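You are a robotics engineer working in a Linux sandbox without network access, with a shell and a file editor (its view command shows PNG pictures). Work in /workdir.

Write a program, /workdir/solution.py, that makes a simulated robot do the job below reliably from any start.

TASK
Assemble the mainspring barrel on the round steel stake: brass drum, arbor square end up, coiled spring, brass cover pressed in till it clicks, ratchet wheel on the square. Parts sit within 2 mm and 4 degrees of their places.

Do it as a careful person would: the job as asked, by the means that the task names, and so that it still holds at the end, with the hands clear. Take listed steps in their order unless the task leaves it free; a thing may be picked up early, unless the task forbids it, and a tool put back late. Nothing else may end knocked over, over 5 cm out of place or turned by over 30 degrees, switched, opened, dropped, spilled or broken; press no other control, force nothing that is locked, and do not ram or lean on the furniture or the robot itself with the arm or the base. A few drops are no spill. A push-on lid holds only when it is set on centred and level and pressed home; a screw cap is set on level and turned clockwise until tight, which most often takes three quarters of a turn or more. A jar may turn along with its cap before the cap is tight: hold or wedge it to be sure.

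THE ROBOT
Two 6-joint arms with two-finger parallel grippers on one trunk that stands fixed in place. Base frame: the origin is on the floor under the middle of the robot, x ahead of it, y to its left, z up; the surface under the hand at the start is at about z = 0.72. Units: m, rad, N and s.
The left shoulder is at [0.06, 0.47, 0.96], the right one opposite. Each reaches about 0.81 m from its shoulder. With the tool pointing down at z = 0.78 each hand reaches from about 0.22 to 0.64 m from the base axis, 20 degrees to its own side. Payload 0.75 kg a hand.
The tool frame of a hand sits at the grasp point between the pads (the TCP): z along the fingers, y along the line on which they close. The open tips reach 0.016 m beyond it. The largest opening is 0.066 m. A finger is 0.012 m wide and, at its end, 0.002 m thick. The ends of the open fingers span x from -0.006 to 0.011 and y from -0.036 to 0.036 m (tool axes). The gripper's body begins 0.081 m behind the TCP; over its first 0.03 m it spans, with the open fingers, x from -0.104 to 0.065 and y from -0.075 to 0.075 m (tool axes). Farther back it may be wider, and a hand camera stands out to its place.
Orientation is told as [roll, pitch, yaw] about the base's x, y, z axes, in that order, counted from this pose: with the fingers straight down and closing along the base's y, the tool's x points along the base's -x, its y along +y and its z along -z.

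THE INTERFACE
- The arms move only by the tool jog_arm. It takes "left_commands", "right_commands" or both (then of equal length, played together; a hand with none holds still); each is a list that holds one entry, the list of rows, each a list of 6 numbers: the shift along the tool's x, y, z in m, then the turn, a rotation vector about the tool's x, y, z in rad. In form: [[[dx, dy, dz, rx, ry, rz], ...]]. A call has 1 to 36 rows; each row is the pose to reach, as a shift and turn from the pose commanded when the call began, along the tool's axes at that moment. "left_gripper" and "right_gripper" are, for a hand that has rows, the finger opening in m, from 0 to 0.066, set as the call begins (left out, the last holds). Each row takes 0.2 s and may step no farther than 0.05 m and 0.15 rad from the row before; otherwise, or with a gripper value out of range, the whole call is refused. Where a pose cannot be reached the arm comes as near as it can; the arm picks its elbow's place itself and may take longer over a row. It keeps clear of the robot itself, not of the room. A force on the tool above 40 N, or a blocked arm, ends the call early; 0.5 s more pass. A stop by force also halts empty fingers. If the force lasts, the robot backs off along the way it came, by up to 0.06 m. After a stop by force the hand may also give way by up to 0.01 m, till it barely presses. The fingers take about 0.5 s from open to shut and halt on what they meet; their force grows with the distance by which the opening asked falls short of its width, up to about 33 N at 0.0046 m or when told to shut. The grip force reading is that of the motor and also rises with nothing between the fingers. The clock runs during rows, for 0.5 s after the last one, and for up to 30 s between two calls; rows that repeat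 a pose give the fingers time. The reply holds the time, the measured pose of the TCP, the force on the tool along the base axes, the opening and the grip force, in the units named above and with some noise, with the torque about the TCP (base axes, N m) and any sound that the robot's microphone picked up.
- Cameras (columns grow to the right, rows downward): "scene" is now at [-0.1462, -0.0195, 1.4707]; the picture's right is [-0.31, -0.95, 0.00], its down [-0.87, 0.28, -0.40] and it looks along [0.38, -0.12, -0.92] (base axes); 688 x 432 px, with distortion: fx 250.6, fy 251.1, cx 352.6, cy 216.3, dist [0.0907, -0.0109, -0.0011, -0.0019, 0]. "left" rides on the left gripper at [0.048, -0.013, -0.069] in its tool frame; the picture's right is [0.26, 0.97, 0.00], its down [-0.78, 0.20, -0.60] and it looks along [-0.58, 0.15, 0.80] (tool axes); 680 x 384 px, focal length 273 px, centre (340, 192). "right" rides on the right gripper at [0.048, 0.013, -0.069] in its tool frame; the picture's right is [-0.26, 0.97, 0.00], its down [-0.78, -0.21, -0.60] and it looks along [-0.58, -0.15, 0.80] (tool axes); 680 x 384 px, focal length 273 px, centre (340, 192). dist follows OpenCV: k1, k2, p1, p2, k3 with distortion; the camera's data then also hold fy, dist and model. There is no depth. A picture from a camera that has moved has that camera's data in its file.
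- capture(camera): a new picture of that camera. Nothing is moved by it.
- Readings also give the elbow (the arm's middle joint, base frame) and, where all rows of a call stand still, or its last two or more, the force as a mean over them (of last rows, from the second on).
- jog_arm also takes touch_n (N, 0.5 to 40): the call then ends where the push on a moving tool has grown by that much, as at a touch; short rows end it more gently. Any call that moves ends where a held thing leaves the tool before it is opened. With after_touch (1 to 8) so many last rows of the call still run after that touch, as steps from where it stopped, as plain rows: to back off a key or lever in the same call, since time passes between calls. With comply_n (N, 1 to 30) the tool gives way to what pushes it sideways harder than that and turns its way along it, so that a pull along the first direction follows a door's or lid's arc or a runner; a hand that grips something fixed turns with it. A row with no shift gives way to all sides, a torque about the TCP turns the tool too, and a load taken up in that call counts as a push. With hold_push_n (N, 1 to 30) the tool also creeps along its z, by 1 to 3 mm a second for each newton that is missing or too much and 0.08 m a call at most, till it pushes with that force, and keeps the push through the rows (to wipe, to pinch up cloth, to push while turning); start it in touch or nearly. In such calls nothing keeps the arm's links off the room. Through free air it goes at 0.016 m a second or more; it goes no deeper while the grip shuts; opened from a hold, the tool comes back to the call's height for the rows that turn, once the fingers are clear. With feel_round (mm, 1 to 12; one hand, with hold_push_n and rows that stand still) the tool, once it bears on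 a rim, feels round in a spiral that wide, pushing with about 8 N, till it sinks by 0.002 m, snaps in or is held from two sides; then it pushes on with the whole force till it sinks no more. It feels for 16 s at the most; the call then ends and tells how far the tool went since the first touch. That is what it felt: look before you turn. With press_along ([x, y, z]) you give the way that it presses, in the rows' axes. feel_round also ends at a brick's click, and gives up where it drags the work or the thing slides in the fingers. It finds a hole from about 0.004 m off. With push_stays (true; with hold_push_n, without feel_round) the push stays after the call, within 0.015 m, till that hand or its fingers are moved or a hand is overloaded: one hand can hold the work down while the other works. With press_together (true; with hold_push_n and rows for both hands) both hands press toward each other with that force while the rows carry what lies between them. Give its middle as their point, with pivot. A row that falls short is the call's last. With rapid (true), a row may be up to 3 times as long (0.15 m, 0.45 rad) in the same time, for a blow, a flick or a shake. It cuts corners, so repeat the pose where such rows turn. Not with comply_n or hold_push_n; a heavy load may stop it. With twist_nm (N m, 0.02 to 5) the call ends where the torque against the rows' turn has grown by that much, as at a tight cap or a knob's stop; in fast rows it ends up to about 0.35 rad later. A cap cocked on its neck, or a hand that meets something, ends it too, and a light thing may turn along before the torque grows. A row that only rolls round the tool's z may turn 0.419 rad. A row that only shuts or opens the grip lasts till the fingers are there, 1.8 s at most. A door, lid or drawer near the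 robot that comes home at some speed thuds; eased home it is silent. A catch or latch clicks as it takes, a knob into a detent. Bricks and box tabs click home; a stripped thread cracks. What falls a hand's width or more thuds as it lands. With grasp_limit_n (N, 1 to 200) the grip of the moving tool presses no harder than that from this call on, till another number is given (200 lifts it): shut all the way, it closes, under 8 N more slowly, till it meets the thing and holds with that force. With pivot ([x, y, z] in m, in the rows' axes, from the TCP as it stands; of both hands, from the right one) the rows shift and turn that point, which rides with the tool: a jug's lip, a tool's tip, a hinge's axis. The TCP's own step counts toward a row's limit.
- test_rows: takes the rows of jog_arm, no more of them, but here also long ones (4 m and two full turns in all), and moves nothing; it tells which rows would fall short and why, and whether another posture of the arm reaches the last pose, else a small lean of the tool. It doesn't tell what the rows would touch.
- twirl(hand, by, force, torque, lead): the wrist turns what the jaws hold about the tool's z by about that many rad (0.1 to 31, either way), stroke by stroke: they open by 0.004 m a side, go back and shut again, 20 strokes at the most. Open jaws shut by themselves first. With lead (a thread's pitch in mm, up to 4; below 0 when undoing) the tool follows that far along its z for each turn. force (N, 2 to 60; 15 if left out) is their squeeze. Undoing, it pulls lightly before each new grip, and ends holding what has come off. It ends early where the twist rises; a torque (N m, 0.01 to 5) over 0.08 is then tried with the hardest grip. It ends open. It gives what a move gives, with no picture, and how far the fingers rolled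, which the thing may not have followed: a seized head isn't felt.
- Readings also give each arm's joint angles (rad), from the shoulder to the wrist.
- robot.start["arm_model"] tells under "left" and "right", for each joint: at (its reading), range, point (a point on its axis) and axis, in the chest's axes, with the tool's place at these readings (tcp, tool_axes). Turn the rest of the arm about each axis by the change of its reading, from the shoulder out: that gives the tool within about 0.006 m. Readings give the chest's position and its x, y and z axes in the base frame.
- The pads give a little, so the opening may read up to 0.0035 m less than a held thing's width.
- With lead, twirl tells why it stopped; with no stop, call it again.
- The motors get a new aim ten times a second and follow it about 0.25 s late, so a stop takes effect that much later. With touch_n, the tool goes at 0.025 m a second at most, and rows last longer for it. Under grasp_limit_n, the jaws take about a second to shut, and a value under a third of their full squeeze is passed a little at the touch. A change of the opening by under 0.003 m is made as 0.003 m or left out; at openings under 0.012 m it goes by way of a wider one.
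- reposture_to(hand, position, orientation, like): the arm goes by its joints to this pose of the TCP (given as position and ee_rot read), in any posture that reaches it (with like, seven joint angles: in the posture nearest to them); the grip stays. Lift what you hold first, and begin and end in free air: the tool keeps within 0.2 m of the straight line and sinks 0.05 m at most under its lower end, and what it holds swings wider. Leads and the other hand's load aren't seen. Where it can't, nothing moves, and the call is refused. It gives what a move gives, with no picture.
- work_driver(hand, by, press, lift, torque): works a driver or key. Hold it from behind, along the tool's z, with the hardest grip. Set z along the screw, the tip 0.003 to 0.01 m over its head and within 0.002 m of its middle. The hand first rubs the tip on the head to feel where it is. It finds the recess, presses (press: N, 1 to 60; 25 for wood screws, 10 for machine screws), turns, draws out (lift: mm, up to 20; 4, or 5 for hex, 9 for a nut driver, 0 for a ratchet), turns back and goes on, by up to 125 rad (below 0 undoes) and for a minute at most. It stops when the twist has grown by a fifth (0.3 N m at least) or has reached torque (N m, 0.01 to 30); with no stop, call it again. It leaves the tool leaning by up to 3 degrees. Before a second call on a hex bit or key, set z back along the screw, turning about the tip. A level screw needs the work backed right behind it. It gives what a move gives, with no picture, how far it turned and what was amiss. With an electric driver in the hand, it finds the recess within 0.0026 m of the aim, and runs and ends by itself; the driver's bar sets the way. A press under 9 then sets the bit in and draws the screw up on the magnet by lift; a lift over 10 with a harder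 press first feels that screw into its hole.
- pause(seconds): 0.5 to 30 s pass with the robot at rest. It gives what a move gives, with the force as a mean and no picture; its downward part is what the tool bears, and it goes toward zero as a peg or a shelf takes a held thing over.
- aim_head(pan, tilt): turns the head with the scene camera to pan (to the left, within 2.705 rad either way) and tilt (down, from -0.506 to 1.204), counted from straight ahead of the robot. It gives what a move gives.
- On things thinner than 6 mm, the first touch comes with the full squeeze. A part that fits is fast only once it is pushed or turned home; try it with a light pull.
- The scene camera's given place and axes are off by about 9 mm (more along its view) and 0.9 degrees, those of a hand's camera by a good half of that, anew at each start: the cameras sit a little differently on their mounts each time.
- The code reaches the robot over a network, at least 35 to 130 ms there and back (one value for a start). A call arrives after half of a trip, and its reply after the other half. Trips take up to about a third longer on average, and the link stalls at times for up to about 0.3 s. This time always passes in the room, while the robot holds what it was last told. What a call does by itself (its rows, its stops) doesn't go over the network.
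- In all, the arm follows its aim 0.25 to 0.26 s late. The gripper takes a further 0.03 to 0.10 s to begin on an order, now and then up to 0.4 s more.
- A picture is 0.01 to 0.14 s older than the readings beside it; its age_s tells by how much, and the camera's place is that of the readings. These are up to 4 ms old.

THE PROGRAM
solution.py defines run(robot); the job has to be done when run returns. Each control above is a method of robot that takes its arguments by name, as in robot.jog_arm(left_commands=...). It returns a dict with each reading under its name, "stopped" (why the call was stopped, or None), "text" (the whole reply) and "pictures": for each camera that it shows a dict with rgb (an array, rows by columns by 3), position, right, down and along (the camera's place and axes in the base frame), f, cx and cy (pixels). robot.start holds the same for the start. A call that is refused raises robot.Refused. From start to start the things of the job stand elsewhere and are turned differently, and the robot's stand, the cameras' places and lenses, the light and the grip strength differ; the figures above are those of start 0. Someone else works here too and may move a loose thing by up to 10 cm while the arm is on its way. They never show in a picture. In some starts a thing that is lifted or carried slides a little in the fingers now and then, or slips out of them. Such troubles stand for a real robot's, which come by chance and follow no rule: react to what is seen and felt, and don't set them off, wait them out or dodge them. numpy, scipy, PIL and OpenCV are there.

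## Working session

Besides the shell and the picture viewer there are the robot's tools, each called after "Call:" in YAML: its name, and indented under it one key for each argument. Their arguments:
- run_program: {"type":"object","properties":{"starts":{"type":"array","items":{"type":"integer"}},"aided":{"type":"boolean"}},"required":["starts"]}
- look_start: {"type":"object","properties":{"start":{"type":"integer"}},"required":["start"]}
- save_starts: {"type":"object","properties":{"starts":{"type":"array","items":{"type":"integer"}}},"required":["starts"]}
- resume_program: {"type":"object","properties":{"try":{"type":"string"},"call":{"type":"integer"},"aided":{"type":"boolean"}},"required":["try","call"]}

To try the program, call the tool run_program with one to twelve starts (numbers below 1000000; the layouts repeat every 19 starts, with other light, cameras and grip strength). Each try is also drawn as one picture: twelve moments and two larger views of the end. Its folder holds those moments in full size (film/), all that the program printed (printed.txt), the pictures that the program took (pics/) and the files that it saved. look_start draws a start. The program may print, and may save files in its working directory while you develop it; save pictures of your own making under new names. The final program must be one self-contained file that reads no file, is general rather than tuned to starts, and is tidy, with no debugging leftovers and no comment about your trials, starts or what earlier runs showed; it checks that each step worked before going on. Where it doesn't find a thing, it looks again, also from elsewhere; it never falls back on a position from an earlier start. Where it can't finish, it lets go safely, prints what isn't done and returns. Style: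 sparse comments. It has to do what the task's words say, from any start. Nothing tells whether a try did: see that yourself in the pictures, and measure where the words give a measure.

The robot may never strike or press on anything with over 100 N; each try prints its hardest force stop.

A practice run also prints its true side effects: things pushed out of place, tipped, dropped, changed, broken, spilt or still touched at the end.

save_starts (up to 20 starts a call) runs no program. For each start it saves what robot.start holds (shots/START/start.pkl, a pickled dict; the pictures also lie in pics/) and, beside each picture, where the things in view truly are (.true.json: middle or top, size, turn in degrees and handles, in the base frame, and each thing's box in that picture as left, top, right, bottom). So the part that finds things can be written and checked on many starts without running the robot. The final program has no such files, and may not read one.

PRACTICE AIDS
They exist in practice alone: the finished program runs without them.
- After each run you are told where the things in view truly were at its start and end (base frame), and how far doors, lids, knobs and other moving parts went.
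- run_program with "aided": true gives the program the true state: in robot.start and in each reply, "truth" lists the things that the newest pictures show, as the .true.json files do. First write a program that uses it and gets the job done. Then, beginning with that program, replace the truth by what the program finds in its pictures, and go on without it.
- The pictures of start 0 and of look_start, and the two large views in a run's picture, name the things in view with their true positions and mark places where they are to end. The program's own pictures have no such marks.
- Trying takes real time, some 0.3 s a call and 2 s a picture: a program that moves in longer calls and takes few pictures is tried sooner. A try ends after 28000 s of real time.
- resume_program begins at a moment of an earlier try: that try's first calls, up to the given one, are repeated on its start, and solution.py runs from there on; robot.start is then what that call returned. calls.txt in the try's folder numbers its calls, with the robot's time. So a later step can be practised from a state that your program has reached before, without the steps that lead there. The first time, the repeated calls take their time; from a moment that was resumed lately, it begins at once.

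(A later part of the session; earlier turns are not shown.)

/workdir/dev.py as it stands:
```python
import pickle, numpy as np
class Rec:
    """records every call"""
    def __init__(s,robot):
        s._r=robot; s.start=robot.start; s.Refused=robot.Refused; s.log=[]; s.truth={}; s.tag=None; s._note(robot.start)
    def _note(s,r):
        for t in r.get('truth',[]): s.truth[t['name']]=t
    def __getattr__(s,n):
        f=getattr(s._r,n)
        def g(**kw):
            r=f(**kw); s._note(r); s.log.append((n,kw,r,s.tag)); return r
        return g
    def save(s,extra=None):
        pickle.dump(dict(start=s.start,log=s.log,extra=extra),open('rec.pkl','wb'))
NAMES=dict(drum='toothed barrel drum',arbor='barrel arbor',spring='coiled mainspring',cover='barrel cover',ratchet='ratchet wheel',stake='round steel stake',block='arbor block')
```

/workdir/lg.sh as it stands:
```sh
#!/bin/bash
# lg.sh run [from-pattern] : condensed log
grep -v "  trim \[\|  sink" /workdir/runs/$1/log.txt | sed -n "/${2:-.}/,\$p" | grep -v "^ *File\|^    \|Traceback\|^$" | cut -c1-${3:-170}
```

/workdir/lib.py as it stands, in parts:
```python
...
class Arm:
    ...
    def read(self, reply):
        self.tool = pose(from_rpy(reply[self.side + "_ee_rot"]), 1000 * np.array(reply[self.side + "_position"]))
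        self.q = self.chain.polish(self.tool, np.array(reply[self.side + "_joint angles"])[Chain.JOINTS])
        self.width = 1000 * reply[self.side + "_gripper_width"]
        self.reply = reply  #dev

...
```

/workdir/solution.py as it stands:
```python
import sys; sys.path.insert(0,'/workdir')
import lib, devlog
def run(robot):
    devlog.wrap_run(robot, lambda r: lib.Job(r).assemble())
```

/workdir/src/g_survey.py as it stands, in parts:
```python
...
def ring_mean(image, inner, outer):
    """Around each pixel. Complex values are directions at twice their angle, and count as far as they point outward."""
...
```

```bash
cd /workdir && cat src/c_kin.py src/d_arm.py src/e_hand.py src/f_plan.py src/g_survey.py
```

```text
class Chain:
    """Kinematics of one arm from the robot's own model."""

    JOINTS = [0, 1, 3, 4, 5, 6]

    def __init__(self, start, side):
        model = start["arm_model"][side]
        chest = pose(proper(np.array(start["chest axes"]).T), 1000 * np.array(start["chest position"]))
        self.at = np.array(model["at"])[self.JOINTS]
        self.range = np.array(model["range"])[self.JOINTS]
        self.point = apply(chest, 1000 * np.array(model["point"])[self.JOINTS])
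        self.axis = unit(np.array(model["axis"])[self.JOINTS]) @ chest[:3, :3].T
        self.tool = chest @ pose(proper(np.array(model["tool_axes"]).T), 1000 * np.array(model["tcp"]))
        self.shoulder, elbow, wrist = self.point[[1, 2, 4]]
        self.links = np.linalg.norm(elbow - self.shoulder), np.linalg.norm(wrist - elbow)
        self.wrist_in_tool = apply(inv(self.tool), wrist)

    def forward(self, q):
        """The tool's pose and its Jacobian."""
        R, t, axes, points = np.eye(3), np.zeros(3), [], []
        for a, p, d in zip(self.axis, self.point, q - self.at):
            axes.append(R @ a)
            points.append(R @ p + t)
            M = rot(a * d)
            R, t = R @ M, R @ (p - M @ p) + t
        T = pose(R, t) @ self.tool
        axes = np.array(axes)
        return T, np.vstack([np.cross(axes, T[:3, 3] - points).T, axes.T])

    def polish(self, T, q):
        q = np.array(q, float)
        for _ in range(8):
            now, J = self.forward(q)
            e = np.r_[T[:3, 3] - now[:3, 3], 200 * rotvec(T[:3, :3] @ now[:3, :3].T)]
            if np.abs(e).max() < 1e-3:
                break
            J[3:] *= 200
            q += np.clip(np.linalg.solve(J.T @ J + 0.01 * np.eye(6), J.T @ e), -0.2, 0.2)
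        return q

    def inverse(self, T):
        """Joints for a pose, elbow up and wrist bent down; None where there are none."""
        def turn(axis, a, b):
            a, b = a - axis * (a @ axis), b - axis * (b @ axis)
            return np.arctan2(np.cross(a, b) @ axis, a @ b)

        (upper, fore), ax = self.links, self.axis
        want = apply(T, self.wrist_in_tool) - self.shoulder
        span = np.linalg.norm(want)
        if not 120 < span < upper + fore - 1:
            return None
        elbow, wrist = self.point[2] - self.shoulder, self.point[4] - self.shoulder
        bend = np.arccos((span ** 2 - upper ** 2 - fore ** 2) / (2 * upper * fore))
        now = turn(ax[2], elbow, wrist - elbow)
        d2 = np.sign(now) * bend - now
        d0 = turn(ax[0], wrist, want)
        d1 = turn(ax[1], elbow + rot(ax[2] * d2) @ (wrist - elbow), rot(-ax[0] * d0) @ want)
        M = (rot(ax[0] * d0) @ rot(ax[1] * d1) @ rot(ax[2] * d2)).T @ T[:3, :3] @ self.tool[:3, :3].T
        now = turn(ax[4], ax[3], ax[5])
        d4 = np.sign(now) * angle_between(ax[3], M @ ax[5]) - now
        d3 = turn(ax[3], rot(ax[4] * d4) @ ax[5], M @ ax[5])
        d5 = turn(ax[5], ax[4], (rot(ax[3] * d3) @ rot(ax[4] * d4)).T @ M @ ax[4])
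        q = self.polish(T, wrap(self.at + [d0, d1, d2, d3, d4, d5]))
        inside = (q > self.range[:, 0] + 0.03) & (q < self.range[:, 1] - 0.03)
        return q if inside.all() else None
TIPS = pose(TOOL_DOWN, (2.2, 0, 16))
# Friction keeps each joint this far from its aim: while its angle grows, and while it shrinks.
LAGS = 0.001 * np.array([[-1.5, 4, 1, -4, -2, -4], [1.5, 40, 13, 1, 3, 3]])
JOINT_STIFFNESS = 1000 * np.array([150, 265, 227, 20, 37, 10])


class Arm:
    """One arm, steered by its joints. Its frame lies between the finger tips, z up along the hand, x away from the camera."""

    def __init__(self, robot, side):
        self.robot, self.side = robot, side
        self.chain = Chain(robot.start, side)
        self.sag, self.sags = np.eye(4), []
        self.astray, self.snapped = True, False
        self.learned = np.zeros((2, 6))
        self.read(robot.start)
        self.aim = self.q.copy()

    def read(self, reply):
        self.tool = pose(from_rpy(reply[self.side + "_ee_rot"]), 1000 * np.array(reply[self.side + "_position"]))
        self.q = self.chain.polish(self.tool, np.array(reply[self.side + "_joint angles"])[Chain.JOINTS])
        self.width = 1000 * reply[self.side + "_gripper_width"]
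        self.reply = reply  #dev

    @property
    def frame(self):
        return self.tool @ TIPS @ self.sag

    def tool_for(self, frame):
        return frame @ inv(TIPS @ self.sag)

    def joints_for(self, frame):
        return self.chain.inverse(self.tool_for(frame))

    def lags(self, q):
        reach = apart(apply(self.chain.forward(q)[0], self.chain.wrist_in_tool), self.chain.shoulder)
        return LAGS + self.learned + np.outer([2e-5, 6.8e-5], np.eye(6)[1]) * (reach - 450)

    def rows(self, aims):
        back = inv(self.chain.forward(self.aim)[0])
        steps = [back @ self.chain.forward(q)[0] for q in aims]
        return {self.side + "_commands": [[np.r_[S[:3, 3] / 1000, rotvec(S[:3, :3])].tolist() for S in steps]]}

    def send(self, aims, grip=None, **options):
        if grip is not None:
            options[self.side + "_gripper"] = float(np.clip(grip, 0, 66)) / 1000
        short = []
        for a, b in zip([self.aim, *aims], aims):
            S = inv(self.chain.forward(a)[0]) @ self.chain.forward(b)[0]
            count = 1 + int(max(np.linalg.norm(S[:3, 3]) / 42, np.linalg.norm(rotvec(S[:3, :3])) / 0.13))
            short += list(np.linspace(a, b, count + 1)[1:])
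        for i in range(0, len(short), 36):
            before = self.q, self.aim  #dev
            reply = self.robot.jog_arm(**self.rows(short[i:i + 36]), **options)
            self.read(reply)
            self.aim = short[i:i + 36][-1]
            D.MOVES.append((self.side, len(self.robot.log), *before, np.array(short[i:i + 36]), self.q))  #dev
            self.snapped |= "snap" in reply["text"] or "click" in reply["text"]
            if D.extra(reply): D.log("TOLD", D.extra(reply))  #dev
            if reply["stopped"] or "out of reach" in reply["text"]:
                self.aim, self.astray = self.q, True
                raise Trouble(f"the {self.side} arm stopped short: {reply['stopped'] or 'out of reach'}")

    def resync(self):
        """Where the commanded pose is not known, rises a little to one that is."""
        if self.astray:
            T = shifted(self.tool, 15 * UP)
            self.read(self.robot.reposture_to(hand=self.side, position=(T[:3, 3] / 1000).tolist(), orientation=to_rpy(T[:3, :3])))
            self.aim, self.astray = self.chain.polish(T, self.q), False

    def set_grip(self, width, rows=4):
        self.send([self.aim] * rows, width)

    def relax(self):
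        self.send([self.q - self.lags(self.q).mean(0)] * 2)

    def line(self, frame, step):
        """Joints along the straight way to a pose."""
        start, goal = self.tool @ TIPS, self.tool_for(frame) @ TIPS
        shift, turn = goal[:3, 3] - start[:3, 3], rotvec(goal[:3, :3] @ start[:3, :3].T)
        count = int(np.ceil(max(np.linalg.norm(shift) / step, np.linalg.norm(turn) / 0.06, 0.1)))
        path = [self.q]
        for s in np.arange(1, count + 1) / count:
            path.append(self.chain.polish(pose(rot(turn * s) @ start[:3, :3], start[:3, 3] + shift * s) @ inv(TIPS), path[-1]))
        return path[1:]

    def follow(self, path, grip=None, learn=True):
        """Takes the joints along a path, aiming ahead of each by what its friction holds back."""
        anchor, aim, aims = self.q, self.aim, []
        way, run = np.zeros(6), np.zeros(6)
        for q in path:
            moves = np.abs(q - anchor) > [0.0004, 0.002, 0.001, 0.0015, 0.0015, 0.005]
            way = np.where(moves, np.sign(q - anchor), way)
            run = run * (run * way > 0) + moves * (q - anchor)
            anchor = np.where(moves, q, anchor)
            aim = np.where(way == 0, aim, q - np.where(way > 0, *self.lags(q)))
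            aims.append(aim)
        self.send(aims + [aim], grip)
        if learn:
            self.learned += 0.25 * np.array([run > 0.015, run < -0.015]) * np.clip(self.q - path[-1], -0.006, 0.006)

    def glide(self, frame, step=12.0, grip=None):
        self.follow(self.line(frame, step), grip)

    def levers(self, point):
        """How a point of the hand moves and turns with each joint."""
        T, J = self.chain.forward(self.q)
        return np.vstack([J[:3] + np.cross(J[3:].T, apply(self.frame, point) - T[:3, 3]).T, J[3:]])

    def lean_on(self, force, point):
        """The change of aim that adds this force at a point of the hand."""
        return self.levers(point)[:3].T @ force / JOINT_STIFFNESS

    def sink(self, frame, point=(0, 0, 0), give=5.5):
        """Takes a point of the hand down to its place in a pose, the elbow still. Tells whether it got there unhindered."""
        goal, now = apply(frame, point), apply(self.frame, point)
        z, stalls = now[2], 0
        while now[2] > goal[2] + 1.2 and stalls < 3:
            z = max(goal[2], min(z, now[2]) - 3.6, now[2] - give)
            miss = np.r_[goal[:2] - now[:2], z - now[2], 40 * rotvec(frame[:3, :3] @ self.frame[:3, :3].T)]
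            step = np.linalg.lstsq(self.levers(point) * np.outer([1, 1, 1, 40, 40, 40], [1, 1, 0, 1, 1, 1]), miss, rcond=None)[0]
            step[1] = max(step[1], 0.0025)
            self.follow([self.q + step * s for s in (0.33, 0.67, 1)], learn=False)
            before, now = now, apply(self.frame, point)
            stalls = stalls + 1 if before[2] - now[2] < 0.7 else 0
            D.log("  sink", now - goal, "lag", 1000 * (self.q - self.aim))  #dev
        return stalls < 3

    def sidestep(self, goal, point):
        """The steps of two joints that bring a point of the hand over a place."""
        J, step = self.levers(point)[:2], np.zeros(6)
        pair = [0, max((3, 4), key=lambda j: abs(np.linalg.det(J[:, [0, j]])))]
        step[pair] = np.linalg.solve(J[:, pair], (goal - apply(self.frame, point))[:2])
        return step

    def trim(self, floor, point, within):
        """Brings a point of the hand straight over a place by the readings."""
        push = np.zeros(6)
        for _ in range(6):
            now, J = apply(self.frame, point), self.levers(point)[:3]
            D.log("  trim", now - floor, "lag", 1000 * (self.q - self.aim))  #dev
            step = self.sidestep(floor, point)
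            if now[2] + J[2] @ step < floor[2]:
                step[1] = (floor[2] + 2 - now[2] - J[2] @ step) / J[2, 1]
            elif apart(floor, now) < within:
                return
            step *= np.abs(step) * np.linalg.norm(J, axis=0) > 0.5 * within
            push *= np.sign(push) == np.sign(step)
            before = self.q
            self.send([np.where(step == 0, self.aim, self.q + step + push - np.where(step > 0, *self.lags(self.q)))] * 2)
            stuck = (self.q - before) * np.sign(step) < 0.4 * np.abs(step)
            push = stuck * (push + np.sign(step) * [0.001, 0.004, 0, 0.002, 0.0025, 0])
        D.log("  trim end", apply(self.frame, point) - floor)  #dev

    def stir(self, goal, point, force):
        """Bears down lightly and wobbles a point of the hand about a place."""
        lags = self.lags(self.q)
        middle = self.q + self.sidestep(goal, point) - lags.mean(0)
        middle[1] = self.q[1] - lags[0, 1] + self.lean_on(-4 * UP, point)[1]
        sizes = [min(force, 0.4 * i, 0.6 * (34 - i)) for i in range(35)]
        self.send([middle + self.lean_on(rot(UP * 0.6 * i)[0] * size, point) * [1, 0, 0, 1, 1, 0] for i, size in enumerate(sizes)])

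    def reaches(self, frames):
        aims = [self.joints_for(frame) for frame in frames]
        if any(q is None for q in aims):
            return False
        aims = [*np.linspace(self.aim, aims[0], 7)[1:], *aims[1:]]
        return "fall short" not in self.robot.test_rows(**self.rows(aims))["text"]

    def travel(self, frame, grip=None):
        """Swings to a pose by the joints, over the way's lower end."""
        goal = self.joints_for(frame)
        if goal is not None and self.sags:
            self.sag = best((-np.linalg.norm(q - goal), sag) for q, sag in self.sags[::-1])[1]
            goal = self.joints_for(frame)
        if goal is None:
            raise Trouble("a pose is out of reach")
        floor = min(self.frame[2, 3], frame[2, 3])
        arch = min(15, 0.15 * apart(self.frame[:3, 3], frame[:3, 3]))
        path, last = [], self.tool
        fine = int(np.abs(goal - self.q).max() / 0.015) + 2
        for i in range(1, fine + 1):
            q = self.q + (goal - self.q) * i / fine
            T = self.chain.forward(q)[0]
            T = shifted(T, UP * max(0.0, floor + arch * min(1, 4 * i / fine, 4 - 4 * i / fine) - (T @ TIPS)[2, 3]))
            gentle = min(1.0, 0.4 + 0.3 * len(path), 0.3 + 0.06 * (fine - i))
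            if i == fine or np.linalg.norm(T[:3, 3] - last[:3, 3]) > 18 * gentle \
                    or np.linalg.norm(rotvec(T[:3, :3].T @ last[:3, :3])) > 0.085 * gentle:
                path.append(self.chain.polish(T, q))
                last = T
        self.follow(path, grip)
class Hand(Arm):
    """An arm with its camera, and the part that it holds."""

    def __init__(self, robot, side):
        super().__init__(robot, side)
        picture = robot.start["pictures"][side]
        camera = pose(proper(np.c_[picture["right"], picture["down"], picture["along"]]), 1000 * np.array(picture["position"]))
        self.nominal = self.tips = inv(camera) @ self.tool @ TIPS
        self.outward = 1 if side == "left" else -1
        self.cargo = self.held = None

    @property
    def camera(self):
        return self.frame @ inv(self.tips)

    def picture(self):
        return View(self.robot.capture(camera=self.side)["pictures"][self.side])

    def park(self, grip=None):
        aside = pose(rot([0, 0.3, 0]), (400, 520 * self.outward, 1000))
        if np.linalg.norm((aside - self.frame)[:3, 3]) > 40:
            self.travel(aside, grip)

    def calibrate(self, shots):
        """Finds where the finger tips are in the camera's frame, from pictures and their openings."""
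        prior = Prior(self.nominal, 8, 8, 0.006, 0.006)
        shots = [(view, finger_tips(width)) for view, width in shots]
        tries = [view.fit(shape, T, prior, (4, 3, 2, 1.4, 1, 0.7, 0.5, 0.4))
                 for view, shape in shots for T in view.candidates(shape, self.nominal, 22, 14, count=2)]
        score, self.tips = best([(0.0, self.nominal)] + [(np.mean([view.score(shape, T) for view, shape in shots]), T) for T in tries])
        D.log("calibrated", self.side, score, (inv(self.nominal) @ self.tips)[:3, 3])  #dev
        return score

    def look(self):
        """A picture without the fingers."""
        view = self.picture()
        for side in (-1, 1):
            view = view.without(view.hull(apply(self.tips, np.vstack([finger_corners(self.width, side, back) for back in (0, 62)]))))
        return view

    def level(self, T):
        """Corrects the readings by a thing that stands upright at this pose in the camera's frame."""
        self.sag = self.sag @ pose(swing((inv(self.tips) @ T)[:3, 2], self.frame[2, :3]))
        self.sags = [(q, sag) for q, sag in self.sags if np.linalg.norm(q - self.q) > 0.3] + [(self.q, self.sag)]

    def holds(self):
        return self.cargo is not None and abs(self.width - PARTS[self.cargo].width) < 3.5

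    def grip(self, name, place):
        self.relax()
        self.set_grip(0, 6)
        held = inv(self.frame) @ place
        self.cargo, self.held = name, shifted(held, [0, -apply(held, UP * PARTS[name].grasp)[1], 0])
        D.log("gripped", self.width, inv(held)[:3, 3], self.reply[self.side + "_finger_force"])  #dev
        if not self.holds():
            raise Trouble(f"the {name} was not gripped")

    def let_go(self):
        self.relax()
        self.set_grip(max(self.width, PARTS[self.cargo].width) + (8 if self.cargo == "arbor" else 14))
        self.cargo = self.held = None

    def rise(self, z):
        """Straight up, slowly at first, till the tips or what they hold are at this height."""
        for most, step in ((18, 3), (np.inf, 10)):
            short = z - (self.frame @ self.held if self.cargo else self.frame)[2, 3]
            if short > 3:
                self.glide(shifted(self.frame, UP * min(short, most)), step)

    def look_past_cargo(self):
        """Finds how the part sits in the fingers now, and returns the rest of the picture."""
        view = self.look()
        if self.cargo is None:
            return view
        shape = SHAPES[self.cargo]
        fit, T = recognise(view, self.cargo, shape, self.tips @ self.held, 4, 3, 0.04)
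        D.log("held", self.cargo, fit, inv(inv(self.tips) @ T)[:3, 3], "tilt", np.degrees(np.arcsin((inv(self.tips) @ T)[:2, 2])), "spin", np.degrees(heading(inv(self.tips) @ T)), "w", self.width)  #dev
        if fit < 1 or not self.holds():
            raise Trouble(f"the {self.cargo} does not sit well in the fingers")
        self.held = inv(self.tips) @ T
        return view.without(view.silhouette(shape, T) | view.hull(apply(T, SAW)) * (self.cargo == "ratchet"))
CLEAR = 92.0
YAWS = np.arange(48) * np.pi / 24


def planned_hold(hand, name, *places):
    """How to hold a part for work at these places: leaning, so that the camera is over it, and more so far out."""
    far = max(apart(hand.chain.shoulder, T[:3, 3]) for T in places)
    return inv(pose(rot([0, np.interp(far, (610, 690), (0.45, 0.62)), 0]), UP * PARTS[name].grasp))


def stance(yaw, point, held):
    """The hand's pose that has a part, held like this, upright at a point."""
    R = swing(held[:3, 2], UP)
    R = rot(UP * (yaw - heading(R))) @ R
    return pose(R, point - R @ held[:3, 3])


def strain(q):
    """How badly a posture suits fine work: stretched, near a joint's end, or with a wrist that can flop."""
    excess = [0.9 - q[2], 0.8 - q[4], q[4] - 1.9, abs(q[5]) - 2.5, abs(q[3]) - 1.0, 0.25 - abs(q[3])]
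    return np.sum((np.maximum(excess, 0) * [6, 4, 5, 6, 2, 2]) ** 2)


def crowding(frame, opening, obstacles):
    """How near the fingers and the gripper's body come to the points."""
    x, y, z = apply(inv(frame), obstacles).T
    fingers = np.max([np.abs(x) - 5 - 0.35 * z, np.abs(y) - opening / 2 - 2 - 0.42 * z, -z], 0)
    body = np.max([97 - z, x - 106, -63 - x, np.abs(y) - 75], 0)
    return (max(0.0, 20 - np.minimum(fingers, body).min(initial=99)) / 5) ** 2


def effort(hand, frames, obstacles, opening):
    """The cost of work at these poses. The last of them is the lowest."""
    joints = [hand.joints_for(frame) for frame in frames]
    if any(q is None for q in joints) or np.ptp(joints, axis=0).max() > 2:
        return np.inf
    return max(strain(q) for q in joints) + 0.05 * np.abs(joints[0] - hand.q).sum() + crowding(frames[-1], opening, obstacles)
TABLE = 720.0
# A thing's radius and middle height; its tint against the table's (red over blue, green, lightness) and that tint's spread.
Look = namedtuple("Look", "radius height tint spread")
LOOKS = {
    "stake": Look(42, 16, (-0.155, -0.007, -0.3), (0.06, 0.014, 0.35)),
    "drum": Look(28, 11, (0.21, 0.036, -0.45), (0.09, 0.022, 0.5)),
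    "arbor": Look(35, 12, (-0.03, -0.025, -0.45), (0.07, 0.013, 0.3)),
    "spring": Look(22, 8, (-0.235, -0.033, -0.9), (0.08, 0.025, 0.4)),
    "cover": Look(22, 2, (0.04, 0.038, -0.13), (0.07, 0.014, 0.4)),
    "ratchet": Look(16, 3, (-0.13, -0.005, -0.2), (0.06, 0.014, 0.4)),
}


def tints(rgb):
    red, green, blue = np.moveaxis(rgb, -1, 0)
    total = red + green + blue + 30
    return np.stack([(red - blue) / total, (green - (red + blue) / 2) / total, np.log(total)], -1)


def ring_mean(image, inner, outer):
    """Around each pixel. Complex values are directions at twice their angle, and count as far as they point outward."""
    span = np.arange(-int(outer) - 1, int(outer) + 2)
    z = span + 1j * span[:, None]
    kernel = 1.0 * (np.abs(z) >= inner) * (np.abs(z) <= outer)
    kernel = kernel / kernel.sum() * (np.exp(2j * np.angle(z)) if np.iscomplexobj(image) else 1)
    return cv2.filter2D(image.real, -1, kernel.real) + cv2.filter2D(image.imag, -1, kernel.imag)


class Survey:
    """The head camera's picture as a map of the table."""

    CELL = 2.0

    def __init__(self, picture):
        self.eye = 1000 * np.array(picture["position"])
        x, y = np.mgrid[190:760:self.CELL, -500:500:self.CELL]
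        self.grid = np.dstack([x, y, np.full_like(x, TABLE)])
        rays = (self.grid - self.eye).reshape(-1, 3) @ proper(np.c_[picture["right"], picture["down"], picture["along"]])
        K = np.array([[picture["f"], 0, picture["cx"] - 0.5], [0, picture.get("fy", picture["f"]), picture["cy"] - 0.5], [0, 0, 1]])
        uv = cv2.projectPoints(rays, np.zeros(3), np.zeros(3), K, np.array(picture.get("dist", np.zeros(5)), float))[0]
        top = sample(picture["rgb"].astype(np.float32), uv.reshape(*x.shape, 2))
        gx, gy = slopes(cv2.GaussianBlur(top @ COLOUR_AXES.T, (0, 0), 1.0))
        self.edges = ((gx + 1j * gy) ** 2).sum(2) / ((gx ** 2 + gy ** 2).sum(2) + 9)
        self.tint = tints(top)
        self.tint -= np.median(self.tint[(x > 300) & (x < 600) & (np.abs(y) < 300)], axis=0)
        self.handy = np.clip((720 - np.maximum(x + 60, np.hypot(x - 60, np.abs(y) - 470))) / 60, 0.05, 1)

    def find(self, name, doubted):
        """The likeliest place of a thing. Doubted holds the middles and radii of areas that count less."""
        look = LOOKS[name]
        alike = np.exp(-0.5 * (((self.tint - look.tint) / look.spread) ** 2).sum(2)).astype(np.float32)
        r = look.radius / self.CELL
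        inside, around = ring_mean(alike, 0, r), ring_mean(alike, 1.1 * r + 2, 1.1 * r + 8)
        inside, around = ring_mean(alike, 0, r), ring_mean(alike, 1.1 * r + 2, 1.1 * r + 8)
        inside, around = ring_mean(alike, 0, r), ring_mean(alike, 1.1 * r + 2, 1.1 * r + 8)
        inside, around = ring_mean(alike, 0, r), ring_mean(alike, 1.1 * r + 2, 1.1 * r + 8)
        response = np.maximum(inside - 1.5 * around, 0.3 * inside)
        response *= self.handy * ring_mean(self.edges, 0.85 * r - 0.7, 1.15 * r + 0.7)
        feet = self.grid + (self.eye - self.grid) * [1, 1, 0] * look.height / (self.eye[2] - TABLE)
        for point, radius in doubted:
            response[apart(np.moveaxis(feet, -1, 0), point) < radius] *= 0.2
        self.peak, self.response, self.feet = response.max(), response, feet  #dev
        return feet.reshape(-1, 3)[response.argmax()]
```

```bash
cd /workdir && cat devlog.py build.py crop.py; cat layouts.txt | head -30
```

```text
import numpy as np, time
np.set_printoptions(precision=2,suppress=True,linewidth=200)
F=None; IMS=[]; ROBOT=None; MOVES=[]
def fmt(x):
    if isinstance(x,(float,np.floating)): return f'{x:.2f}'
    if isinstance(x,np.ndarray): return '['+' '.join(f'{v:.1f}' for v in x.ravel())+']'
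    return str(x)
def log(*a):
    if F: F.write(f'{len(ROBOT.log):3d} '+' '.join(map(fmt,a))+'\n'); F.flush()
def show(view,items,text):
    if F:
        from viz import draw
        try: IMS.append(draw(view,items,220,f'{len(ROBOT.log)} {text}'))
        except Exception as e: pass
def extra(r): return [l for l in r['text'].split('\n') if l and not l.startswith(('time_s','left_','right_','chest','head','left joints','right joints'))]
def truth(n):
    from dev import NAMES
    t=ROBOT.truth.get(NAMES[n]) if ROBOT else None
    return t and (np.array(t['centre'])*1000,t['tilt'],t['yaw'])
from dev import NAMES
def wrap_run(robot,go):
    global F,ROBOT
    from dev import Rec
    from viz import sheet
    import traceback
    ROBOT=Rec(robot); F=open('log.txt','w'); t=time.time()
    try: go(ROBOT)
    except Exception as e:
        log('EXC',traceback.format_exc()); print('EXC',repr(e))
    finally:
        ROBOT.save(MOVES)
        if IMS: sheet(IMS,8,'fits.png')
        log('real',time.time()-t)

import pickle
def checkpoint(job,name):
    if not F: return
    rs=[job,*job.hands]; r=job.robot; reps=[h.reply for h in job.hands]
    for o in rs: o.robot=None
    for h in job.hands: h.reply=None
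    pickle.dump(job,open(f'ck_{name}_{len(ROBOT.log)}.pkl','wb'))
    for o in rs: o.robot=r
    for h,x in zip(job.hands,reps): h.reply=x
def restore(robot,run,name):
    import glob
    job=pickle.load(open(glob.glob(f'/workdir/runs/{run}/ck_{name}_*.pkl')[0],'rb'))
    for o in [job,*job.hands]: o.robot=robot
    r=robot.pause(seconds=0.5)
    for h in job.hands: h.read(r)
    return job
import glob,sys,re
txt='\n\n\n'.join(open(f).read().strip('\n') for f in sorted(glob.glob('/workdir/src/*.py')))+'\n'
open('/workdir/lib.py','w').write(txt.replace('import numpy as np\n','import numpy as np\nimport devlog as D\n',1))
if 'final' in sys.argv:
    open('/workdir/solution.py','w').write(''.join(l for l in txt.splitlines(True) if '#dev' not in l))
import sys,pickle,cv2,numpy as np
# crop.py out scale run:call[:x0,y0,x1,y1] ...
ims=[];C={}
for a in sys.argv[3:]:
    p=a.split(':'); R=C.setdefault(p[0],None) or pickle.load(open(f'runs/{p[0]}/rec.pkl','rb')); C[p[0]]=R
    im=list(R['log'][int(p[1])-1][2]['pictures'].values())[0]['rgb'][...,::-1]
    x0,y0,x1,y1=map(int,p[2].split(',')) if len(p)>2 else (170,60,510,384)
    im=cv2.resize(im[y0:y1,x0:x1],None,fx=float(sys.argv[2]),fy=float(sys.argv[2]),interpolation=cv2.INTER_CUBIC).copy()
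    cv2.putText(im,p[0][4:]+':'+p[1],(2,12),0,.4,(255,0,255)); ims.append(im)
n=int(sys.argv[1]); H=max(i.shape[0] for i in ims); W=max(i.shape[1] for i in ims)
ims=[np.pad(i,((0,H-i.shape[0]),(0,W-i.shape[1]),(0,0))) for i in ims]+[np.zeros((H,W,3),np.uint8)]*(-len(ims)%n)
cv2.imwrite('tmp/s.png',np.vstack([np.hstack(ims[i:i+n]) for i in range(0,len(ims),n)]))
== 0 [0.3716, 0.1918, 1.0313] [0.3351, -0.1153, 0.9982] [-0.311, 1.161] [-0.0, -0.0001, 0.9599] [-0.1462 -0.0195  1.4707] (432, 688, 3) (384, 680, 3) 272.6 272.6 None
    toothed barrel drum [0.315, 0.176, 0.731] [0.06, 0.06, 0.023] 76.0 [0.72, 0.743]
    barrel arbor [0.405, 0.2, 0.758] [0.014, 0.014, 0.057] -85.0 [0.73, 0.787]
    coiled mainspring [0.44, 0.11, 0.727] [0.042, 0.042, 0.015] 66.0 [0.72, 0.735]
    ratchet wheel [0.32, -0.096, 0.726] [0.033, 0.033, 0.011] 10.0 [0.72, 0.731]
    barrel cover [0.33, -0.326, 0.725] [0.047, 0.047, 0.011] 128.0 [0.72, 0.731]
    arbor block [0.405, 0.2, 0.731] [0.06, 0.06, 0.022] -85.0 [0.72, 0.742]
    round steel stake [0.42, 0.0, 0.735] [0.08, 0.08, 0.03] -90.0 [0.72, 0.75]
    solder reel [0.545, 0.105, 0.732] [0.052, 0.052, 0.024] 90.0 [0.72, 0.744]
    socket switch [0.578, -0.016, 0.751] None None None
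    steel parts tray [0.56, 0.225, 0.729] [0.13, 0.09, 0.018] 92.0 [0.72, 0.738]
    soldering iron rest [0.67, 0.13, 0.736] [0.11, 0.06, 0.032] 90.0 [0.72, 0.752]
    lighter button [0.687, -0.162, 0.725] None None None
== 1 [0.4191, 0.2198, 0.9696] [0.3223, -0.1457, 1.0192] [0.232, 0.836] [-0.0, 0.0001, 0.96] [-0.1177  0.021   1.4906] (432, 688, 3) (384, 680, 3) 272.6 272.6 None
    toothed barrel drum [0.397, 0.131, 0.731] [0.06, 0.06, 0.023] 168.0 [0.72, 0.743]
    barrel arbor [0.456, 0.241, 0.758] [0.014, 0.014, 0.057] -87.0 [0.73, 0.787]
    coiled mainspring [0.334, -0.146, 0.727] [0.042, 0.042, 0.015] -38.0 [0.72, 0.735]
    ratchet wheel [0.33, -0.043, 0.726] [0.033, 0.033, 0.011] -90.0 [0.72, 0.731]
    barrel cover [0.494, -0.094, 0.725] [0.047, 0.047, 0.011] 62.0 [0.72, 0.731]
    arbor block [0.456, 0.241, 0.731] [0.06, 0.06, 0.022] -87.0 [0.72, 0.742]
    steel parts tray [0.56, 0.225, 0.729] [0.13, 0.09, 0.018] 92.0 [0.72, 0.738]
    solder reel [0.545, 0.105, 0.732] [0.052, 0.052, 0.024] 90.0 [0.72, 0.744]
    round steel stake [0.42, 0.0, 0.735] [0.08, 0.08, 0.03] -90.0 [0.72, 0.75]
    socket switch [0.578, -0.016, 0.751] None None None
    soldering iron rest [0.67, 0.13, 0.736] [0.11, 0.06, 0.032] 90.0 [0.72, 0.752]
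== 2 [0.4622, 0.3619, 0.9915] [0.4548, -0.7143, 0.9335] [0.023, 0.89] [-0.0, 0.0001, 0.96] [-0.1229  0.0018  1.4909] (432, 688, 3) (384, 680, 3) 272.6 272.6 None
    toothed barrel drum [0.417, 0.325, 0.731] [0.06, 0.06, 0.023] 115.0 [0.72, 0.743]
    barrel arbor [0.598, 0.337, 0.758] [0.014, 0.014, 0.057] -66.0 [0.73, 0.787]
    coiled mainspring [0.432, -0.082, 0.727] [0.042, 0.042, 0.015] 81.0 [0.72, 0.735]
    ratchet wheel [0.451, 0.053, 0.726] [0.033, 0.033, 0.011] 59.0 [0.72, 0.731]
```

```bash
cd /workdir && ./lg.sh 019_start7 "===== ratchet" 190
```

```text
195 ===== ratchet
199 yaw left 0.00 cost 0.16 [1.1 1.1 1.0 0.4 1.3 0.9]
201 refind ratchet 1.28 d [16.8 -2.1 7.5] sag [2.9 -4.7 -2.4] at [265.5 -36.9 727.5]
202 yaw left 0.26 cost 0.13 [1.0 1.1 1.0 0.5 1.3 1.1]
204 refind ratchet 1.96 d [0.8 -0.1 3.9] sag [3.4 -4.4 -2.2] at [266.3 -37.0 731.5]
206 refind ratchet 1.92 d [0.5 0.1 -0.8] sag [3.2 -3.9 -2.3] at [266.8 -36.9 730.6]
212 grasp miss [-0.3 -1.1 0.1]
214 gripped 13.90 [0.5 -1.0 6.0] 26.20
217 held ratchet 1.39 [-0.2 -0.2 5.1] tilt [-26.1 -1.3] spin -52.04 w 13.90
218 yaw left 0.73 cost 0.09 [0.6 0.6 1.7 0.6 1.0 1.0]
220 held ratchet 1.37 [-0.2 -0.1 5.2] tilt [-26.2 -1.6] spin -52.12 w 13.90
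220 refind stake 1.36 d [12.4 -1.5 9.5] sag [1.9 -3.2 -2.9] at [376.8 144.3 727.1]
220   seat drum 2.12 [0.6 -0.1 27.2] tilt [0.0 -0.0] spin 7.42 (array([371., 149., 757.]), 0, -132.0)
220   seat arbor 1.79 [0.4 -0.4 17.8] tilt [-0.8 1.4] spin 2.67 (array([371., 149., 766.]), 0, -94.0)
220   seat spring 0.00 [0.1 -0.0 29.8] tilt [0.0 -0.0] spin -147.08 (array([371., 149., 757.]), 0, 118.0)
220   seat cover 2.34 [0.0 -0.1 46.3] tilt [0.0 -0.0] spin 15.49 (array([371., 149., 772.]), 0, 26.0)
222 held ratchet 1.18 [-0.2 -0.2 5.6] tilt [-26.4 -1.4] spin -51.99 w 13.90
222 refind stake 1.51 d [0.7 1.5 0.5] sag [1.8 -3.0 -3.0] at [377.4 145.9 727.5]
229 down [-0.5 0.2 65.8] lag [-1.9 5.4 5.5 -1.1 3.6 -5.7] [-0.9, 0.9, 2.6]
235 end [1.5 -1.1 57.0] lag [-3.5 -7.3 5.1 7.6 4.3 2.9] [-2.1, 2.5, 10.9]
240 refind stake 1.46 d [-2.9 -0.9 0.2] sag [3.1 -3.0 -2.3] at [374.5 145.0 727.6]
240   seat drum 2.34 [1.0 -0.3 27.4] tilt [0.0 -0.0] spin 7.44 (array([371., 149., 757.]), 0, -132.0)
240   seat arbor 1.16 [0.5 -0.5 18.0] tilt [-0.1 1.4] spin -7.80 (array([371., 149., 766.]), 0, -94.0)
240   seat spring 0.00 [0.2 -0.1 30.0] tilt [0.0 -0.0] spin -147.06 (array([371., 149., 757.]), 0, 118.0)
240   seat cover 3.07 [0.3 -0.2 46.0] tilt [0.0 -0.0] spin 15.51 (array([371., 149., 772.]), 0, 26.0)
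240   seat ratchet 1.00 [0.4 0.3 58.7] tilt [0.0 -0.0] spin 2.34 (array([265., -30., 726.]), 0, -122.0)
242 refind stake 1.45 d [0.1 0.4 0.2] sag [3.1 -3.0 -2.3] at [374.4 145.4 727.6]
242   seat drum 2.14 [0.6 -0.6 26.3] tilt [0.0 -0.0] spin 7.41 (array([371., 149., 757.]), 0, -132.0)
242   seat arbor 1.39 [0.6 -0.5 17.9] tilt [-0.2 1.2] spin -2.05 (array([371., 149., 766.]), 0, -94.0)
242   seat spring 0.00 [0.1 -0.0 29.9] tilt [0.0 -0.0] spin -147.09 (array([371., 149., 757.]), 0, 118.0)
242   seat cover 3.18 [0.5 -0.3 46.2] tilt [0.0 -0.0] spin 15.47 (array([371., 149., 772.]), 0, 26.0)
242   seat ratchet 0.99 [0.5 0.1 59.0] tilt [0.0 -0.0] spin 2.69 (array([265., -30., 726.]), 0, -122.0)
242 TROUBLE Trouble('the ratchet is not in its place')
243 yaw left 4.71 cost 11.02 [0.9 0.8 1.1 -0.2 1.6 -0.5]
245 refind ratchet 0.19 d [0.0 0.0 0.0] sag [4.9 2.7 -1.2] at [374.4 145.5 802.1]
245 refind ratchet 0.39 d [0.0 0.0 0.0] sag [4.9 2.7 -1.2] at [374.4 145.5 802.1]
245 TROUBLE Lost('the ratchet was not found')
248 survey ratchet [475.8 323.8 720.0] 0.08 (array([370., 150., 783.]), 0, -88.0)
249 yaw left 0.26 cost 0.26 [0.2 0.9 1.4 0.3 1.2 0.4]
251 refind ratchet 0.69 d [0.0 0.0 0.0] sag [3.1 -3.0 -2.3] at [475.8 323.8 720.0]
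251 refind ratchet 0.27 d [0.0 0.0 0.0] sag [3.1 -3.0 -2.3] at [475.8 323.8 720.0]
251 TROUBLE Lost('the ratchet was not found')
254 survey ratchet [457.9 254.1 720.0] 0.08 (array([370., 150., 783.]), 0, -88.0)
255 yaw left 5.89 cost 0.34 [0.4 1.0 1.1 0.1 1.4 0.1]
257 refind ratchet 0.56 d [0.0 0.0 0.0] sag [4.9 2.7 -1.2] at [457.9 254.1 720.0]
257 refind ratchet 0.54 d [0.0 0.0 0.0] sag [4.9 2.7 -1.2] at [457.9 254.1 720.0]
257 TROUBLE Lost('the ratchet was not found')
260 survey ratchet [485.7 391.6 720.0] 0.07 (array([370., 150., 783.]), 0, -88.0)
261 yaw left 5.24 cost 0.30 [0.3 0.9 1.4 -0.2 1.3 -0.6]
263 refind ratchet 0.33 d [0.0 0.0 0.0] sag [4.9 2.7 -1.2] at [485.7 391.6 720.0]
263 refind ratchet 0.25 d [0.0 0.0 0.0] sag [4.9 2.7 -1.2] at [485.7 391.6 720.0]
263 TROUBLE Lost('the ratchet was not found')
266 survey ratchet [390.1 156.5 720.0] 0.08 (array([370., 150., 783.]), 0, -88.0)
267 yaw left 0.52 cost 49.88 [0.6 0.8 1.6 0.5 1.0 0.8]
269 refind ratchet 0.36 d [0.0 0.0 0.0] sag [3.1 -3.0 -2.3] at [390.1 156.5 720.0]
269 refind ratchet 0.52 d [0.0 0.0 0.0] sag [3.1 -3.0 -2.3] at [390.1 156.5 720.0]
269 TROUBLE Lost('the ratchet was not found')
272 survey ratchet [473.8 323.8 720.0] 0.09 (array([370., 150., 783.]), 0, -88.0)
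273 yaw left 6.02 cost 0.39 [0.3 0.9 1.2 0.1 1.4 0.0]
275 refind ratchet 0.24 d [0.0 0.0 0.0] sag [4.9 2.7 -1.2] at [473.8 323.8 720.0]
275 refind ratchet 0.18 d [0.0 0.0 0.0] sag [4.9 2.7 -1.2] at [473.8 323.8 720.0]
275 TROUBLE Lost('the ratchet was not found')
278 survey ratchet [461.8 258.2 720.0] 0.08 (array([370., 150., 783.]), 0, -88.0)
279 yaw left 1.05 cost 0.36 [0.3 0.7 1.7 0.6 0.8 1.0]
281 refind ratchet 0.16 d [0.0 0.0 0.0] sag [3.1 -3.0 -2.3] at [461.8 258.2 720.0]
281 refind ratchet 0.16 d [0.0 0.0 0.0] sag [3.1 -3.0 -2.3] at [461.8 258.2 720.0]
281 TROUBLE Lost('the ratchet was not found')
284 survey ratchet [192.9 457.3 720.0] 0.06 (array([370., 150., 783.]), 0, -88.0)
lib.Misfit: no pose of the hand reaches there
316 real 403.95
```

```bash
cd /workdir && ./lg.sh 019_start6 "===== spring" 170 | grep -v "  seat\|press " | head -120
```

```text
151 ===== spring
152 yaw left 3.93 cost 0.14 [0.9 0.7 1.7 -0.8 0.9 -0.9]
154 refind spring 1.77 d [-7.6 -0.2 -6.5] sag [-1.8 1.5 -0.5] at [429.4 214.9 713.5]
155 yaw left 3.93 cost -1.00 [0.9 0.7 1.7 -0.7 0.8 -1.0]
157 refind spring 1.70 d [1.2 1.2 0.7] sag [-1.8 1.5 -0.5] at [430.6 216.1 714.2]
159 refind spring 1.70 d [-0.1 0.2 0.1] sag [-1.8 1.5 -0.5] at [430.5 216.2 714.3]
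162 grasp miss [0.1 -0.0 0.4]
164 gripped 40.80 [0.9 -1.1 10.7] 24.90
167 held spring 1.58 [-0.9 -0.3 11.4] tilt [-31.4 -3.0] spin 131.48 w 40.80
168 yaw left 2.75 cost -0.76 [0.9 1.0 1.0 -0.4 0.7 -2.4]
170 held spring 1.40 [-0.9 -0.3 11.2] tilt [-32.0 -2.6] spin 131.19 w 40.80
170 refind stake 1.38 d [-0.4 0.6 -0.9] sag [-1.9 -0.3 -0.8] at [518.0 0.2 719.2]
172 held spring 1.61 [-1.1 -0.3 11.2] tilt [-32.5 -2.4] spin 130.95 w 40.80
172 refind stake 1.61 d [-0.5 -0.9 0.2] sag [-1.9 -0.2 -0.8] at [517.5 -0.7 719.4]
174 held spring 1.32 [-1.0 -0.3 11.3] tilt [-31.9 -2.7] spin 131.28 w 40.80
174 refind stake 1.54 d [0.8 0.5 -0.3] sag [-1.9 -0.3 -0.8] at [518.3 -0.2 719.1]
179 down [-0.6 0.7 40.1] lag [0.1 10.0 3.3 -0.0 8.2 -0.7] [-3.1, 4.3, 1.6]
179 end [-0.6 0.7 40.1] lag [0.1 10.0 3.3 -0.0 8.2 -0.7] [-3.1, 4.3, 1.6]
185 refind stake 1.43 d [0.8 -1.3 1.5] sag [-1.7 0.2 -0.7] at [519.1 -1.6 720.5]
185 ===== cover
188 yaw right 6.02 cost 0.18 [0.6 1.1 0.9 0.4 1.4 0.8]
190 refind cover 2.14 d [3.5 -2.6 2.2] sag [-2.0 -0.9 -1.0] at [428.9 -115.0 722.2]
191 yaw right 6.02 cost -1.00 [0.6 1.1 0.9 0.4 1.4 0.7]
193 refind cover 0.06 d [0.0 0.0 0.0] sag [-2.0 -0.9 -1.0] at [428.9 -115.0 722.2]
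193 TROUBLE Lost('the cover was not found')
198 survey cover [499.3 -160.2 720.0] 0.39 (array([ 505., -167.,  725.]), 0, -80.0)
199 yaw right 5.11 cost 0.20 [0.4 0.9 1.3 0.6 1.0 1.3]
201 refind cover 2.13 d [7.4 -7.6 3.4] sag [-0.9 -1.7 -0.5] at [506.7 -167.8 723.4]
202 yaw right 5.11 cost -0.99 [0.4 0.9 1.2 0.6 1.0 1.3]
204 refind cover 2.14 d [0.6 0.2 0.1] sag [-1.2 -1.3 -0.6] at [507.3 -167.6 723.5]
206 refind cover 2.16 d [0.4 0.5 0.5] sag [-1.2 -1.3 -0.6] at [507.7 -167.1 724.0]
212 grasp miss [1.5 1.6 -0.5]
214 gripped 14.30 [2.3 1.9 6.1] 24.80
217 held cover 1.95 [-0.4 1.3 6.1] tilt [-26.3 -0.1] spin 69.68 w 14.30
217 spot [420.0 20.0 724.0]
218 yaw right 4.84 cost 0.24 [0.8 1.0 1.2 0.5 0.8 1.9]
233 yaw left 1.05 cost 0.36 [0.7 1.0 1.0 0.6 1.1 1.5]
235 refind cover 2.05 d [-1.7 -1.8 1.3] sag [1.6 -1.7 1.7] at [419.9 19.7 725.7]
236 yaw left 1.05 cost -0.94 [0.7 1.0 1.1 0.7 1.0 1.3]
238 refind cover 1.93 d [3.3 0.3 -1.2] sag [1.1 -1.6 1.4] at [423.2 20.0 724.5]
240 refind cover 1.73 d [0.5 0.2 -0.2] sag [0.3 -1.8 0.8] at [423.7 20.2 724.3]
246 grasp miss [0.7 -1.0 0.4]
248 gripped 14.00 [1.6 -1.1 6.8] 24.80
250 TOLD ['stopped in row 6 (left hand): the held thing left the tool; the commanded pose is now the measured one']
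250 TROUBLE Trouble('the left arm stopped short: stopped in row 6 (left hand): the held thing left the tool; the commanded pose is now the measured one')
255 yaw left 1.05 cost 1.97 [0.7 1.0 1.1 0.7 1.0 1.4]
257 refind cover 2.07 d [-2.7 3.1 1.4] sag [2.0 -2.0 1.9] at [423.2 23.3 725.7]
258 yaw left 1.05 cost 1.06 [0.7 1.0 1.1 0.7 1.0 1.3]
260 refind cover 1.89 d [4.2 -0.2 -1.4] sag [1.2 -1.7 1.4] at [427.4 23.1 724.3]
262 refind cover 1.80 d [0.1 -0.1 -0.2] sag [0.3 -2.0 0.9] at [427.4 22.9 724.1]
267 grasp miss [1.5 -0.5 0.7]
269 gripped 14.00 [2.2 -1.4 7.1] 24.80
271 TOLD ['stopped in row 8 (left hand): the held thing left the tool; the commanded pose is now the measured one']
271 TROUBLE Trouble('the left arm stopped short: stopped in row 8 (left hand): the held thing left the tool; the commanded pose is now the measured one')
276 yaw left 1.57 cost 0.87 [0.7 0.9 1.4 0.8 0.6 1.6]
278 refind cover 2.07 d [1.1 9.3 1.7] sag [1.2 -3.0 1.4] at [432.1 32.2 725.7]
279 yaw left 1.57 cost -0.06 [0.7 0.9 1.5 0.9 0.6 1.5]
281 refind cover 2.15 d [4.6 0.9 -2.2] sag [0.4 -2.2 1.0] at [436.6 33.1 723.6]
283 refind cover 1.80 d [-0.0 -0.6 -0.1] sag [0.0 -1.5 0.8] at [436.6 32.4 723.4]
289 grasp miss [1.6 -1.6 0.8]
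291 gripped 15.00 [1.2 -1.8 6.5] 25.10
294 held cover 1.85 [0.3 -1.8 6.4] tilt [-33.5 0.2] spin -90.33 w 15.00
295 yaw left 1.70 cost 0.07 [0.7 1.0 0.9 0.6 0.8 2.0]
297 held cover 1.53 [0.2 -1.8 6.2] tilt [-32.9 0.0] spin -90.27 w 15.00
297 refind stake 1.32 d [6.6 0.1 4.2] sag [-1.3 -1.9 -0.2] at [525.7 -1.5 724.8]
299 held cover 1.48 [0.1 -1.8 6.4] tilt [-32.6 -0.1] spin -90.18 w 15.00
299 refind stake 1.06 d [-2.2 -0.0 -0.5] sag [-1.3 -1.9 -0.2] at [523.4 -1.5 724.3]
305 down [0.0 0.6 66.0] lag [1.9 10.2 9.8 -7.7 4.2 8.4] [-3.9, 2.2, 2.1]
312 end [1.9 -0.8 47.8] lag [-3.3 1.6 -1.4 -0.8 9.7 -6.4] [0.4, 2.2, 8.9]
318 TOLD ['heard: snap']
324 refind stake 1.47 d [-0.1 1.7 -0.2] sag [-0.6 -3.3 0.3] at [523.4 0.3 724.1]
324 ===== ratchet
326 yaw right 0.00 cost 0.11 [0.4 0.9 1.4 0.2 1.3 0.3]
328 refind ratchet 1.71 d [5.7 -7.3 -3.3] sag [-1.8 -0.8 -0.9] at [414.5 -257.0 716.7]
329 yaw right 0.00 cost -0.99 [0.4 0.9 1.4 0.2 1.3 0.3]
331 refind ratchet 2.10 d [-0.9 0.9 3.7] sag [-1.7 -0.2 -0.9] at [413.6 -256.1 720.4]
333 refind ratchet 1.97 d [-0.2 0.1 0.2] sag [-1.7 -0.2 -0.9] at [413.3 -256.0 720.6]
338 grasp miss [-3.3 0.2 -1.1]
340 refind ratchet 1.90 d [0.7 0.3 0.3] sag [-1.4 -0.0 -0.7] at [414.0 -255.7 721.0]
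348 grasp miss [-1.9 0.2 -1.7]
350 gripped 13.50 [0.4 1.9 5.1] 25.40
353 held ratchet 1.76 [-1.5 0.4 5.0] tilt [-26.1 0.5] spin 21.55 w 13.50
353 spot [420.0 20.0 721.0]
354 yaw right 4.84 cost 0.21 [0.8 1.0 1.1 0.5 0.7 1.9]
369 yaw left 3.14 cost 0.65 [1.1 0.9 1.3 -0.7 0.7 -1.6]
372 refind ratchet 0.97 d [0.0 0.0 0.0] sag [-1.8 1.5 -0.5] at [420.5 23.6 725.0]
372 refind ratchet 0.97 d [0.0 0.0 0.0] sag [-1.8 1.5 -0.5] at [420.5 23.6 725.0]
372 TROUBLE Lost('the ratchet was not found')
376 survey ratchet [414.8 29.3 720.0] 0.11 (array([417.,  25., 726.]), 0, -156.0)
377 yaw left 3.53 cost 1.17 [1.1 1.0 1.1 -0.6 1.0 -1.3]
379 refind ratchet 0.96 d [0.0 0.0 0.0] sag [-1.3 1.9 -0.2] at [414.8 29.3 720.0]
379 refind ratchet 0.96 d [0.0 0.0 0.0] sag [-1.3 1.9 -0.2] at [414.8 29.3 720.0]
379 TROUBLE Lost('the ratchet was not found')
382 survey ratchet [345.0 499.3 720.0] 0.05 (array([417.,  25., 726.]), 0, -156.0)
383 yaw left 0.39 cost 0.71 [-0.2 0.7 1.9 0.1 1.1 0.2]
385 refind ratchet 0.22 d [0.0 0.0 0.0] sag [-1.8 1.5 -0.5] at [345.0 499.3 720.0]
385 refind ratchet 0.22 d [0.0 0.0 0.0] sag [-1.8 1.5 -0.5] at [345.0 499.3 720.0]
385 TROUBLE Lost('the ratchet was not found')
388 survey ratchet [217.5 471.4 720.0] 0.05 (array([417.,  25., 726.]), 0, -156.0)
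389 yaw left 5.89 cost 0.46 [0.2 0.5 2.4 -0.2 0.8 -0.0]
391 refind ratchet 0.22 d [0.0 0.0 0.0] sag [-1.8 1.5 -0.5] at [217.5 471.4 720.0]
391 refind ratchet 0.22 d [0.0 0.0 0.0] sag [-1.8 1.5 -0.5] at [217.5 471.4 720.0]
391 TROUBLE Lost('the ratchet was not found')
394 survey ratchet [414.8 29.3 720.0] 0.11 (array([417.,  25., 726.]), 0, -156.0)
395 yaw left 3.53 cost 2.17 [1.1 1.0 1.1 -0.6 1.0 -1.3]
397 refind ratchet 1.22 d [-0.3 -6.9 -10.1] sag [-0.1 2.7 0.5] at [414.4 22.3 709.9]
398 yaw left 3.14 cost 0.45 [1.1 0.9 1.3 -0.7 0.8 -1.6]
400 refind ratchet 1.10 d [-1.3 1.5 4.8] sag [-1.3 1.8 -0.2] at [413.2 23.8 714.7]
401 yaw left 3.14 cost -0.54 [1.1 0.9 1.4 -0.7 0.7 -1.6]
403 refind ratchet 1.92 d [-0.2 2.6 2.4] sag [-1.7 1.4 -0.5] at [413.0 26.4 717.1]
405 refind ratchet 2.01 d [-0.1 0.4 -0.2] sag [-2.4 1.1 -0.9] at [412.9 26.8 716.9]
410 grasp miss [1.0 -1.9 0.4]
412 gripped 13.80 [0.3 -2.2 6.7] 24.70
415 held ratchet 1.63 [-1.1 0.6 6.5] tilt [-31.8 -1.0] spin -146.91 w 13.80
416 TROUBLE Misfit('no pose of the hand reaches there')
TypeError: 'NoneType' object is not subscriptable
416 real 519.00
```

```bash
cd /workdir && python3 - <<'E'
import re
s=open('src/g_survey.py').read()
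l="        inside, around = ring_mean(alike, 0, r), ring_mean(alike, 1.1 * r + 2, 1.1 * r + 8)\n"
print(s.count(l))
s=s.replace(l*4,l); open('src/g_survey.py','w').write(s); print(s.count(l))
E
python3 crop.py 3 1.3 019_start7:240 019_start7:242 019_start7:245 019_start6:372 019_start6:379 019_start6:403; grep -h "seat ratchet" runs/*/log.txt | cut -c1-150; cat ins.py | head -30
```

```text
4
1
233   seat ratchet 1.30 [-0.1 0.1 58.1] tilt [0.0 0.0] spin 60.81 (array([421.,  99., 783.]), 0, -29.0)
304   seat ratchet 1.33 [-0.3 -0.2 58.2] tilt [-0.0 0.0] spin 49.92 (array([420.,  -3., 783.]), 0, -40.0)
464   seat ratchet 1.37 [-0.3 0.2 57.9] tilt [-0.0 0.0] spin 33.18 (array([521.,  -2., 783.]), 0, 32.0)
271   seat ratchet 1.38 [0.3 0.1 57.8] tilt [-0.0 0.0] spin 2.85 (array([571.,  99., 783.]), 0, 93.0)
312   seat ratchet 1.26 [0.9 -0.3 58.7] tilt [0.0 -0.0] spin 97.67 (array([420., 100., 783.]), 0, -171.0)
263   seat ratchet 1.40 [0.0 -0.0 57.7] tilt [-0.0 0.0] spin 74.60 (array([522.,  97., 783.]), 0, -100.0)
240   seat ratchet 1.00 [0.4 0.3 58.7] tilt [0.0 -0.0] spin 2.34 (array([265., -30., 726.]), 0, -122.0)
242   seat ratchet 0.99 [0.5 0.1 59.0] tilt [0.0 -0.0] spin 2.69 (array([265., -30., 726.]), 0, -122.0)
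import sys,re,glob
for f in sorted(sum([glob.glob(f'runs/{p}*/log.txt') for p in sys.argv[1:]],[])):
    part=None; out={}; last=''; ntr=0
    for l in open(f):
        w=l.split()
        if '=====' in l: part=w[2]; out[part]=''
        elif part and 'trim' in l: last=re.search(r'\[(.*?)\]',l).group(1); ntr+=1
        elif part and 'refind' in l: ntr=0
        elif part and ' down ' in l: out[part]+=f" t{ntr}({last})d{re.search(r'([-0-9.]+)\]',l).group(1)}"
        elif part and "stirred" in l: out[part]+="s"
        elif part and 'TROUBLE' in l: out[part]+='!'
    print(f.split('/')[1][4:],' |'.join(v for k,v in out.items()))
```

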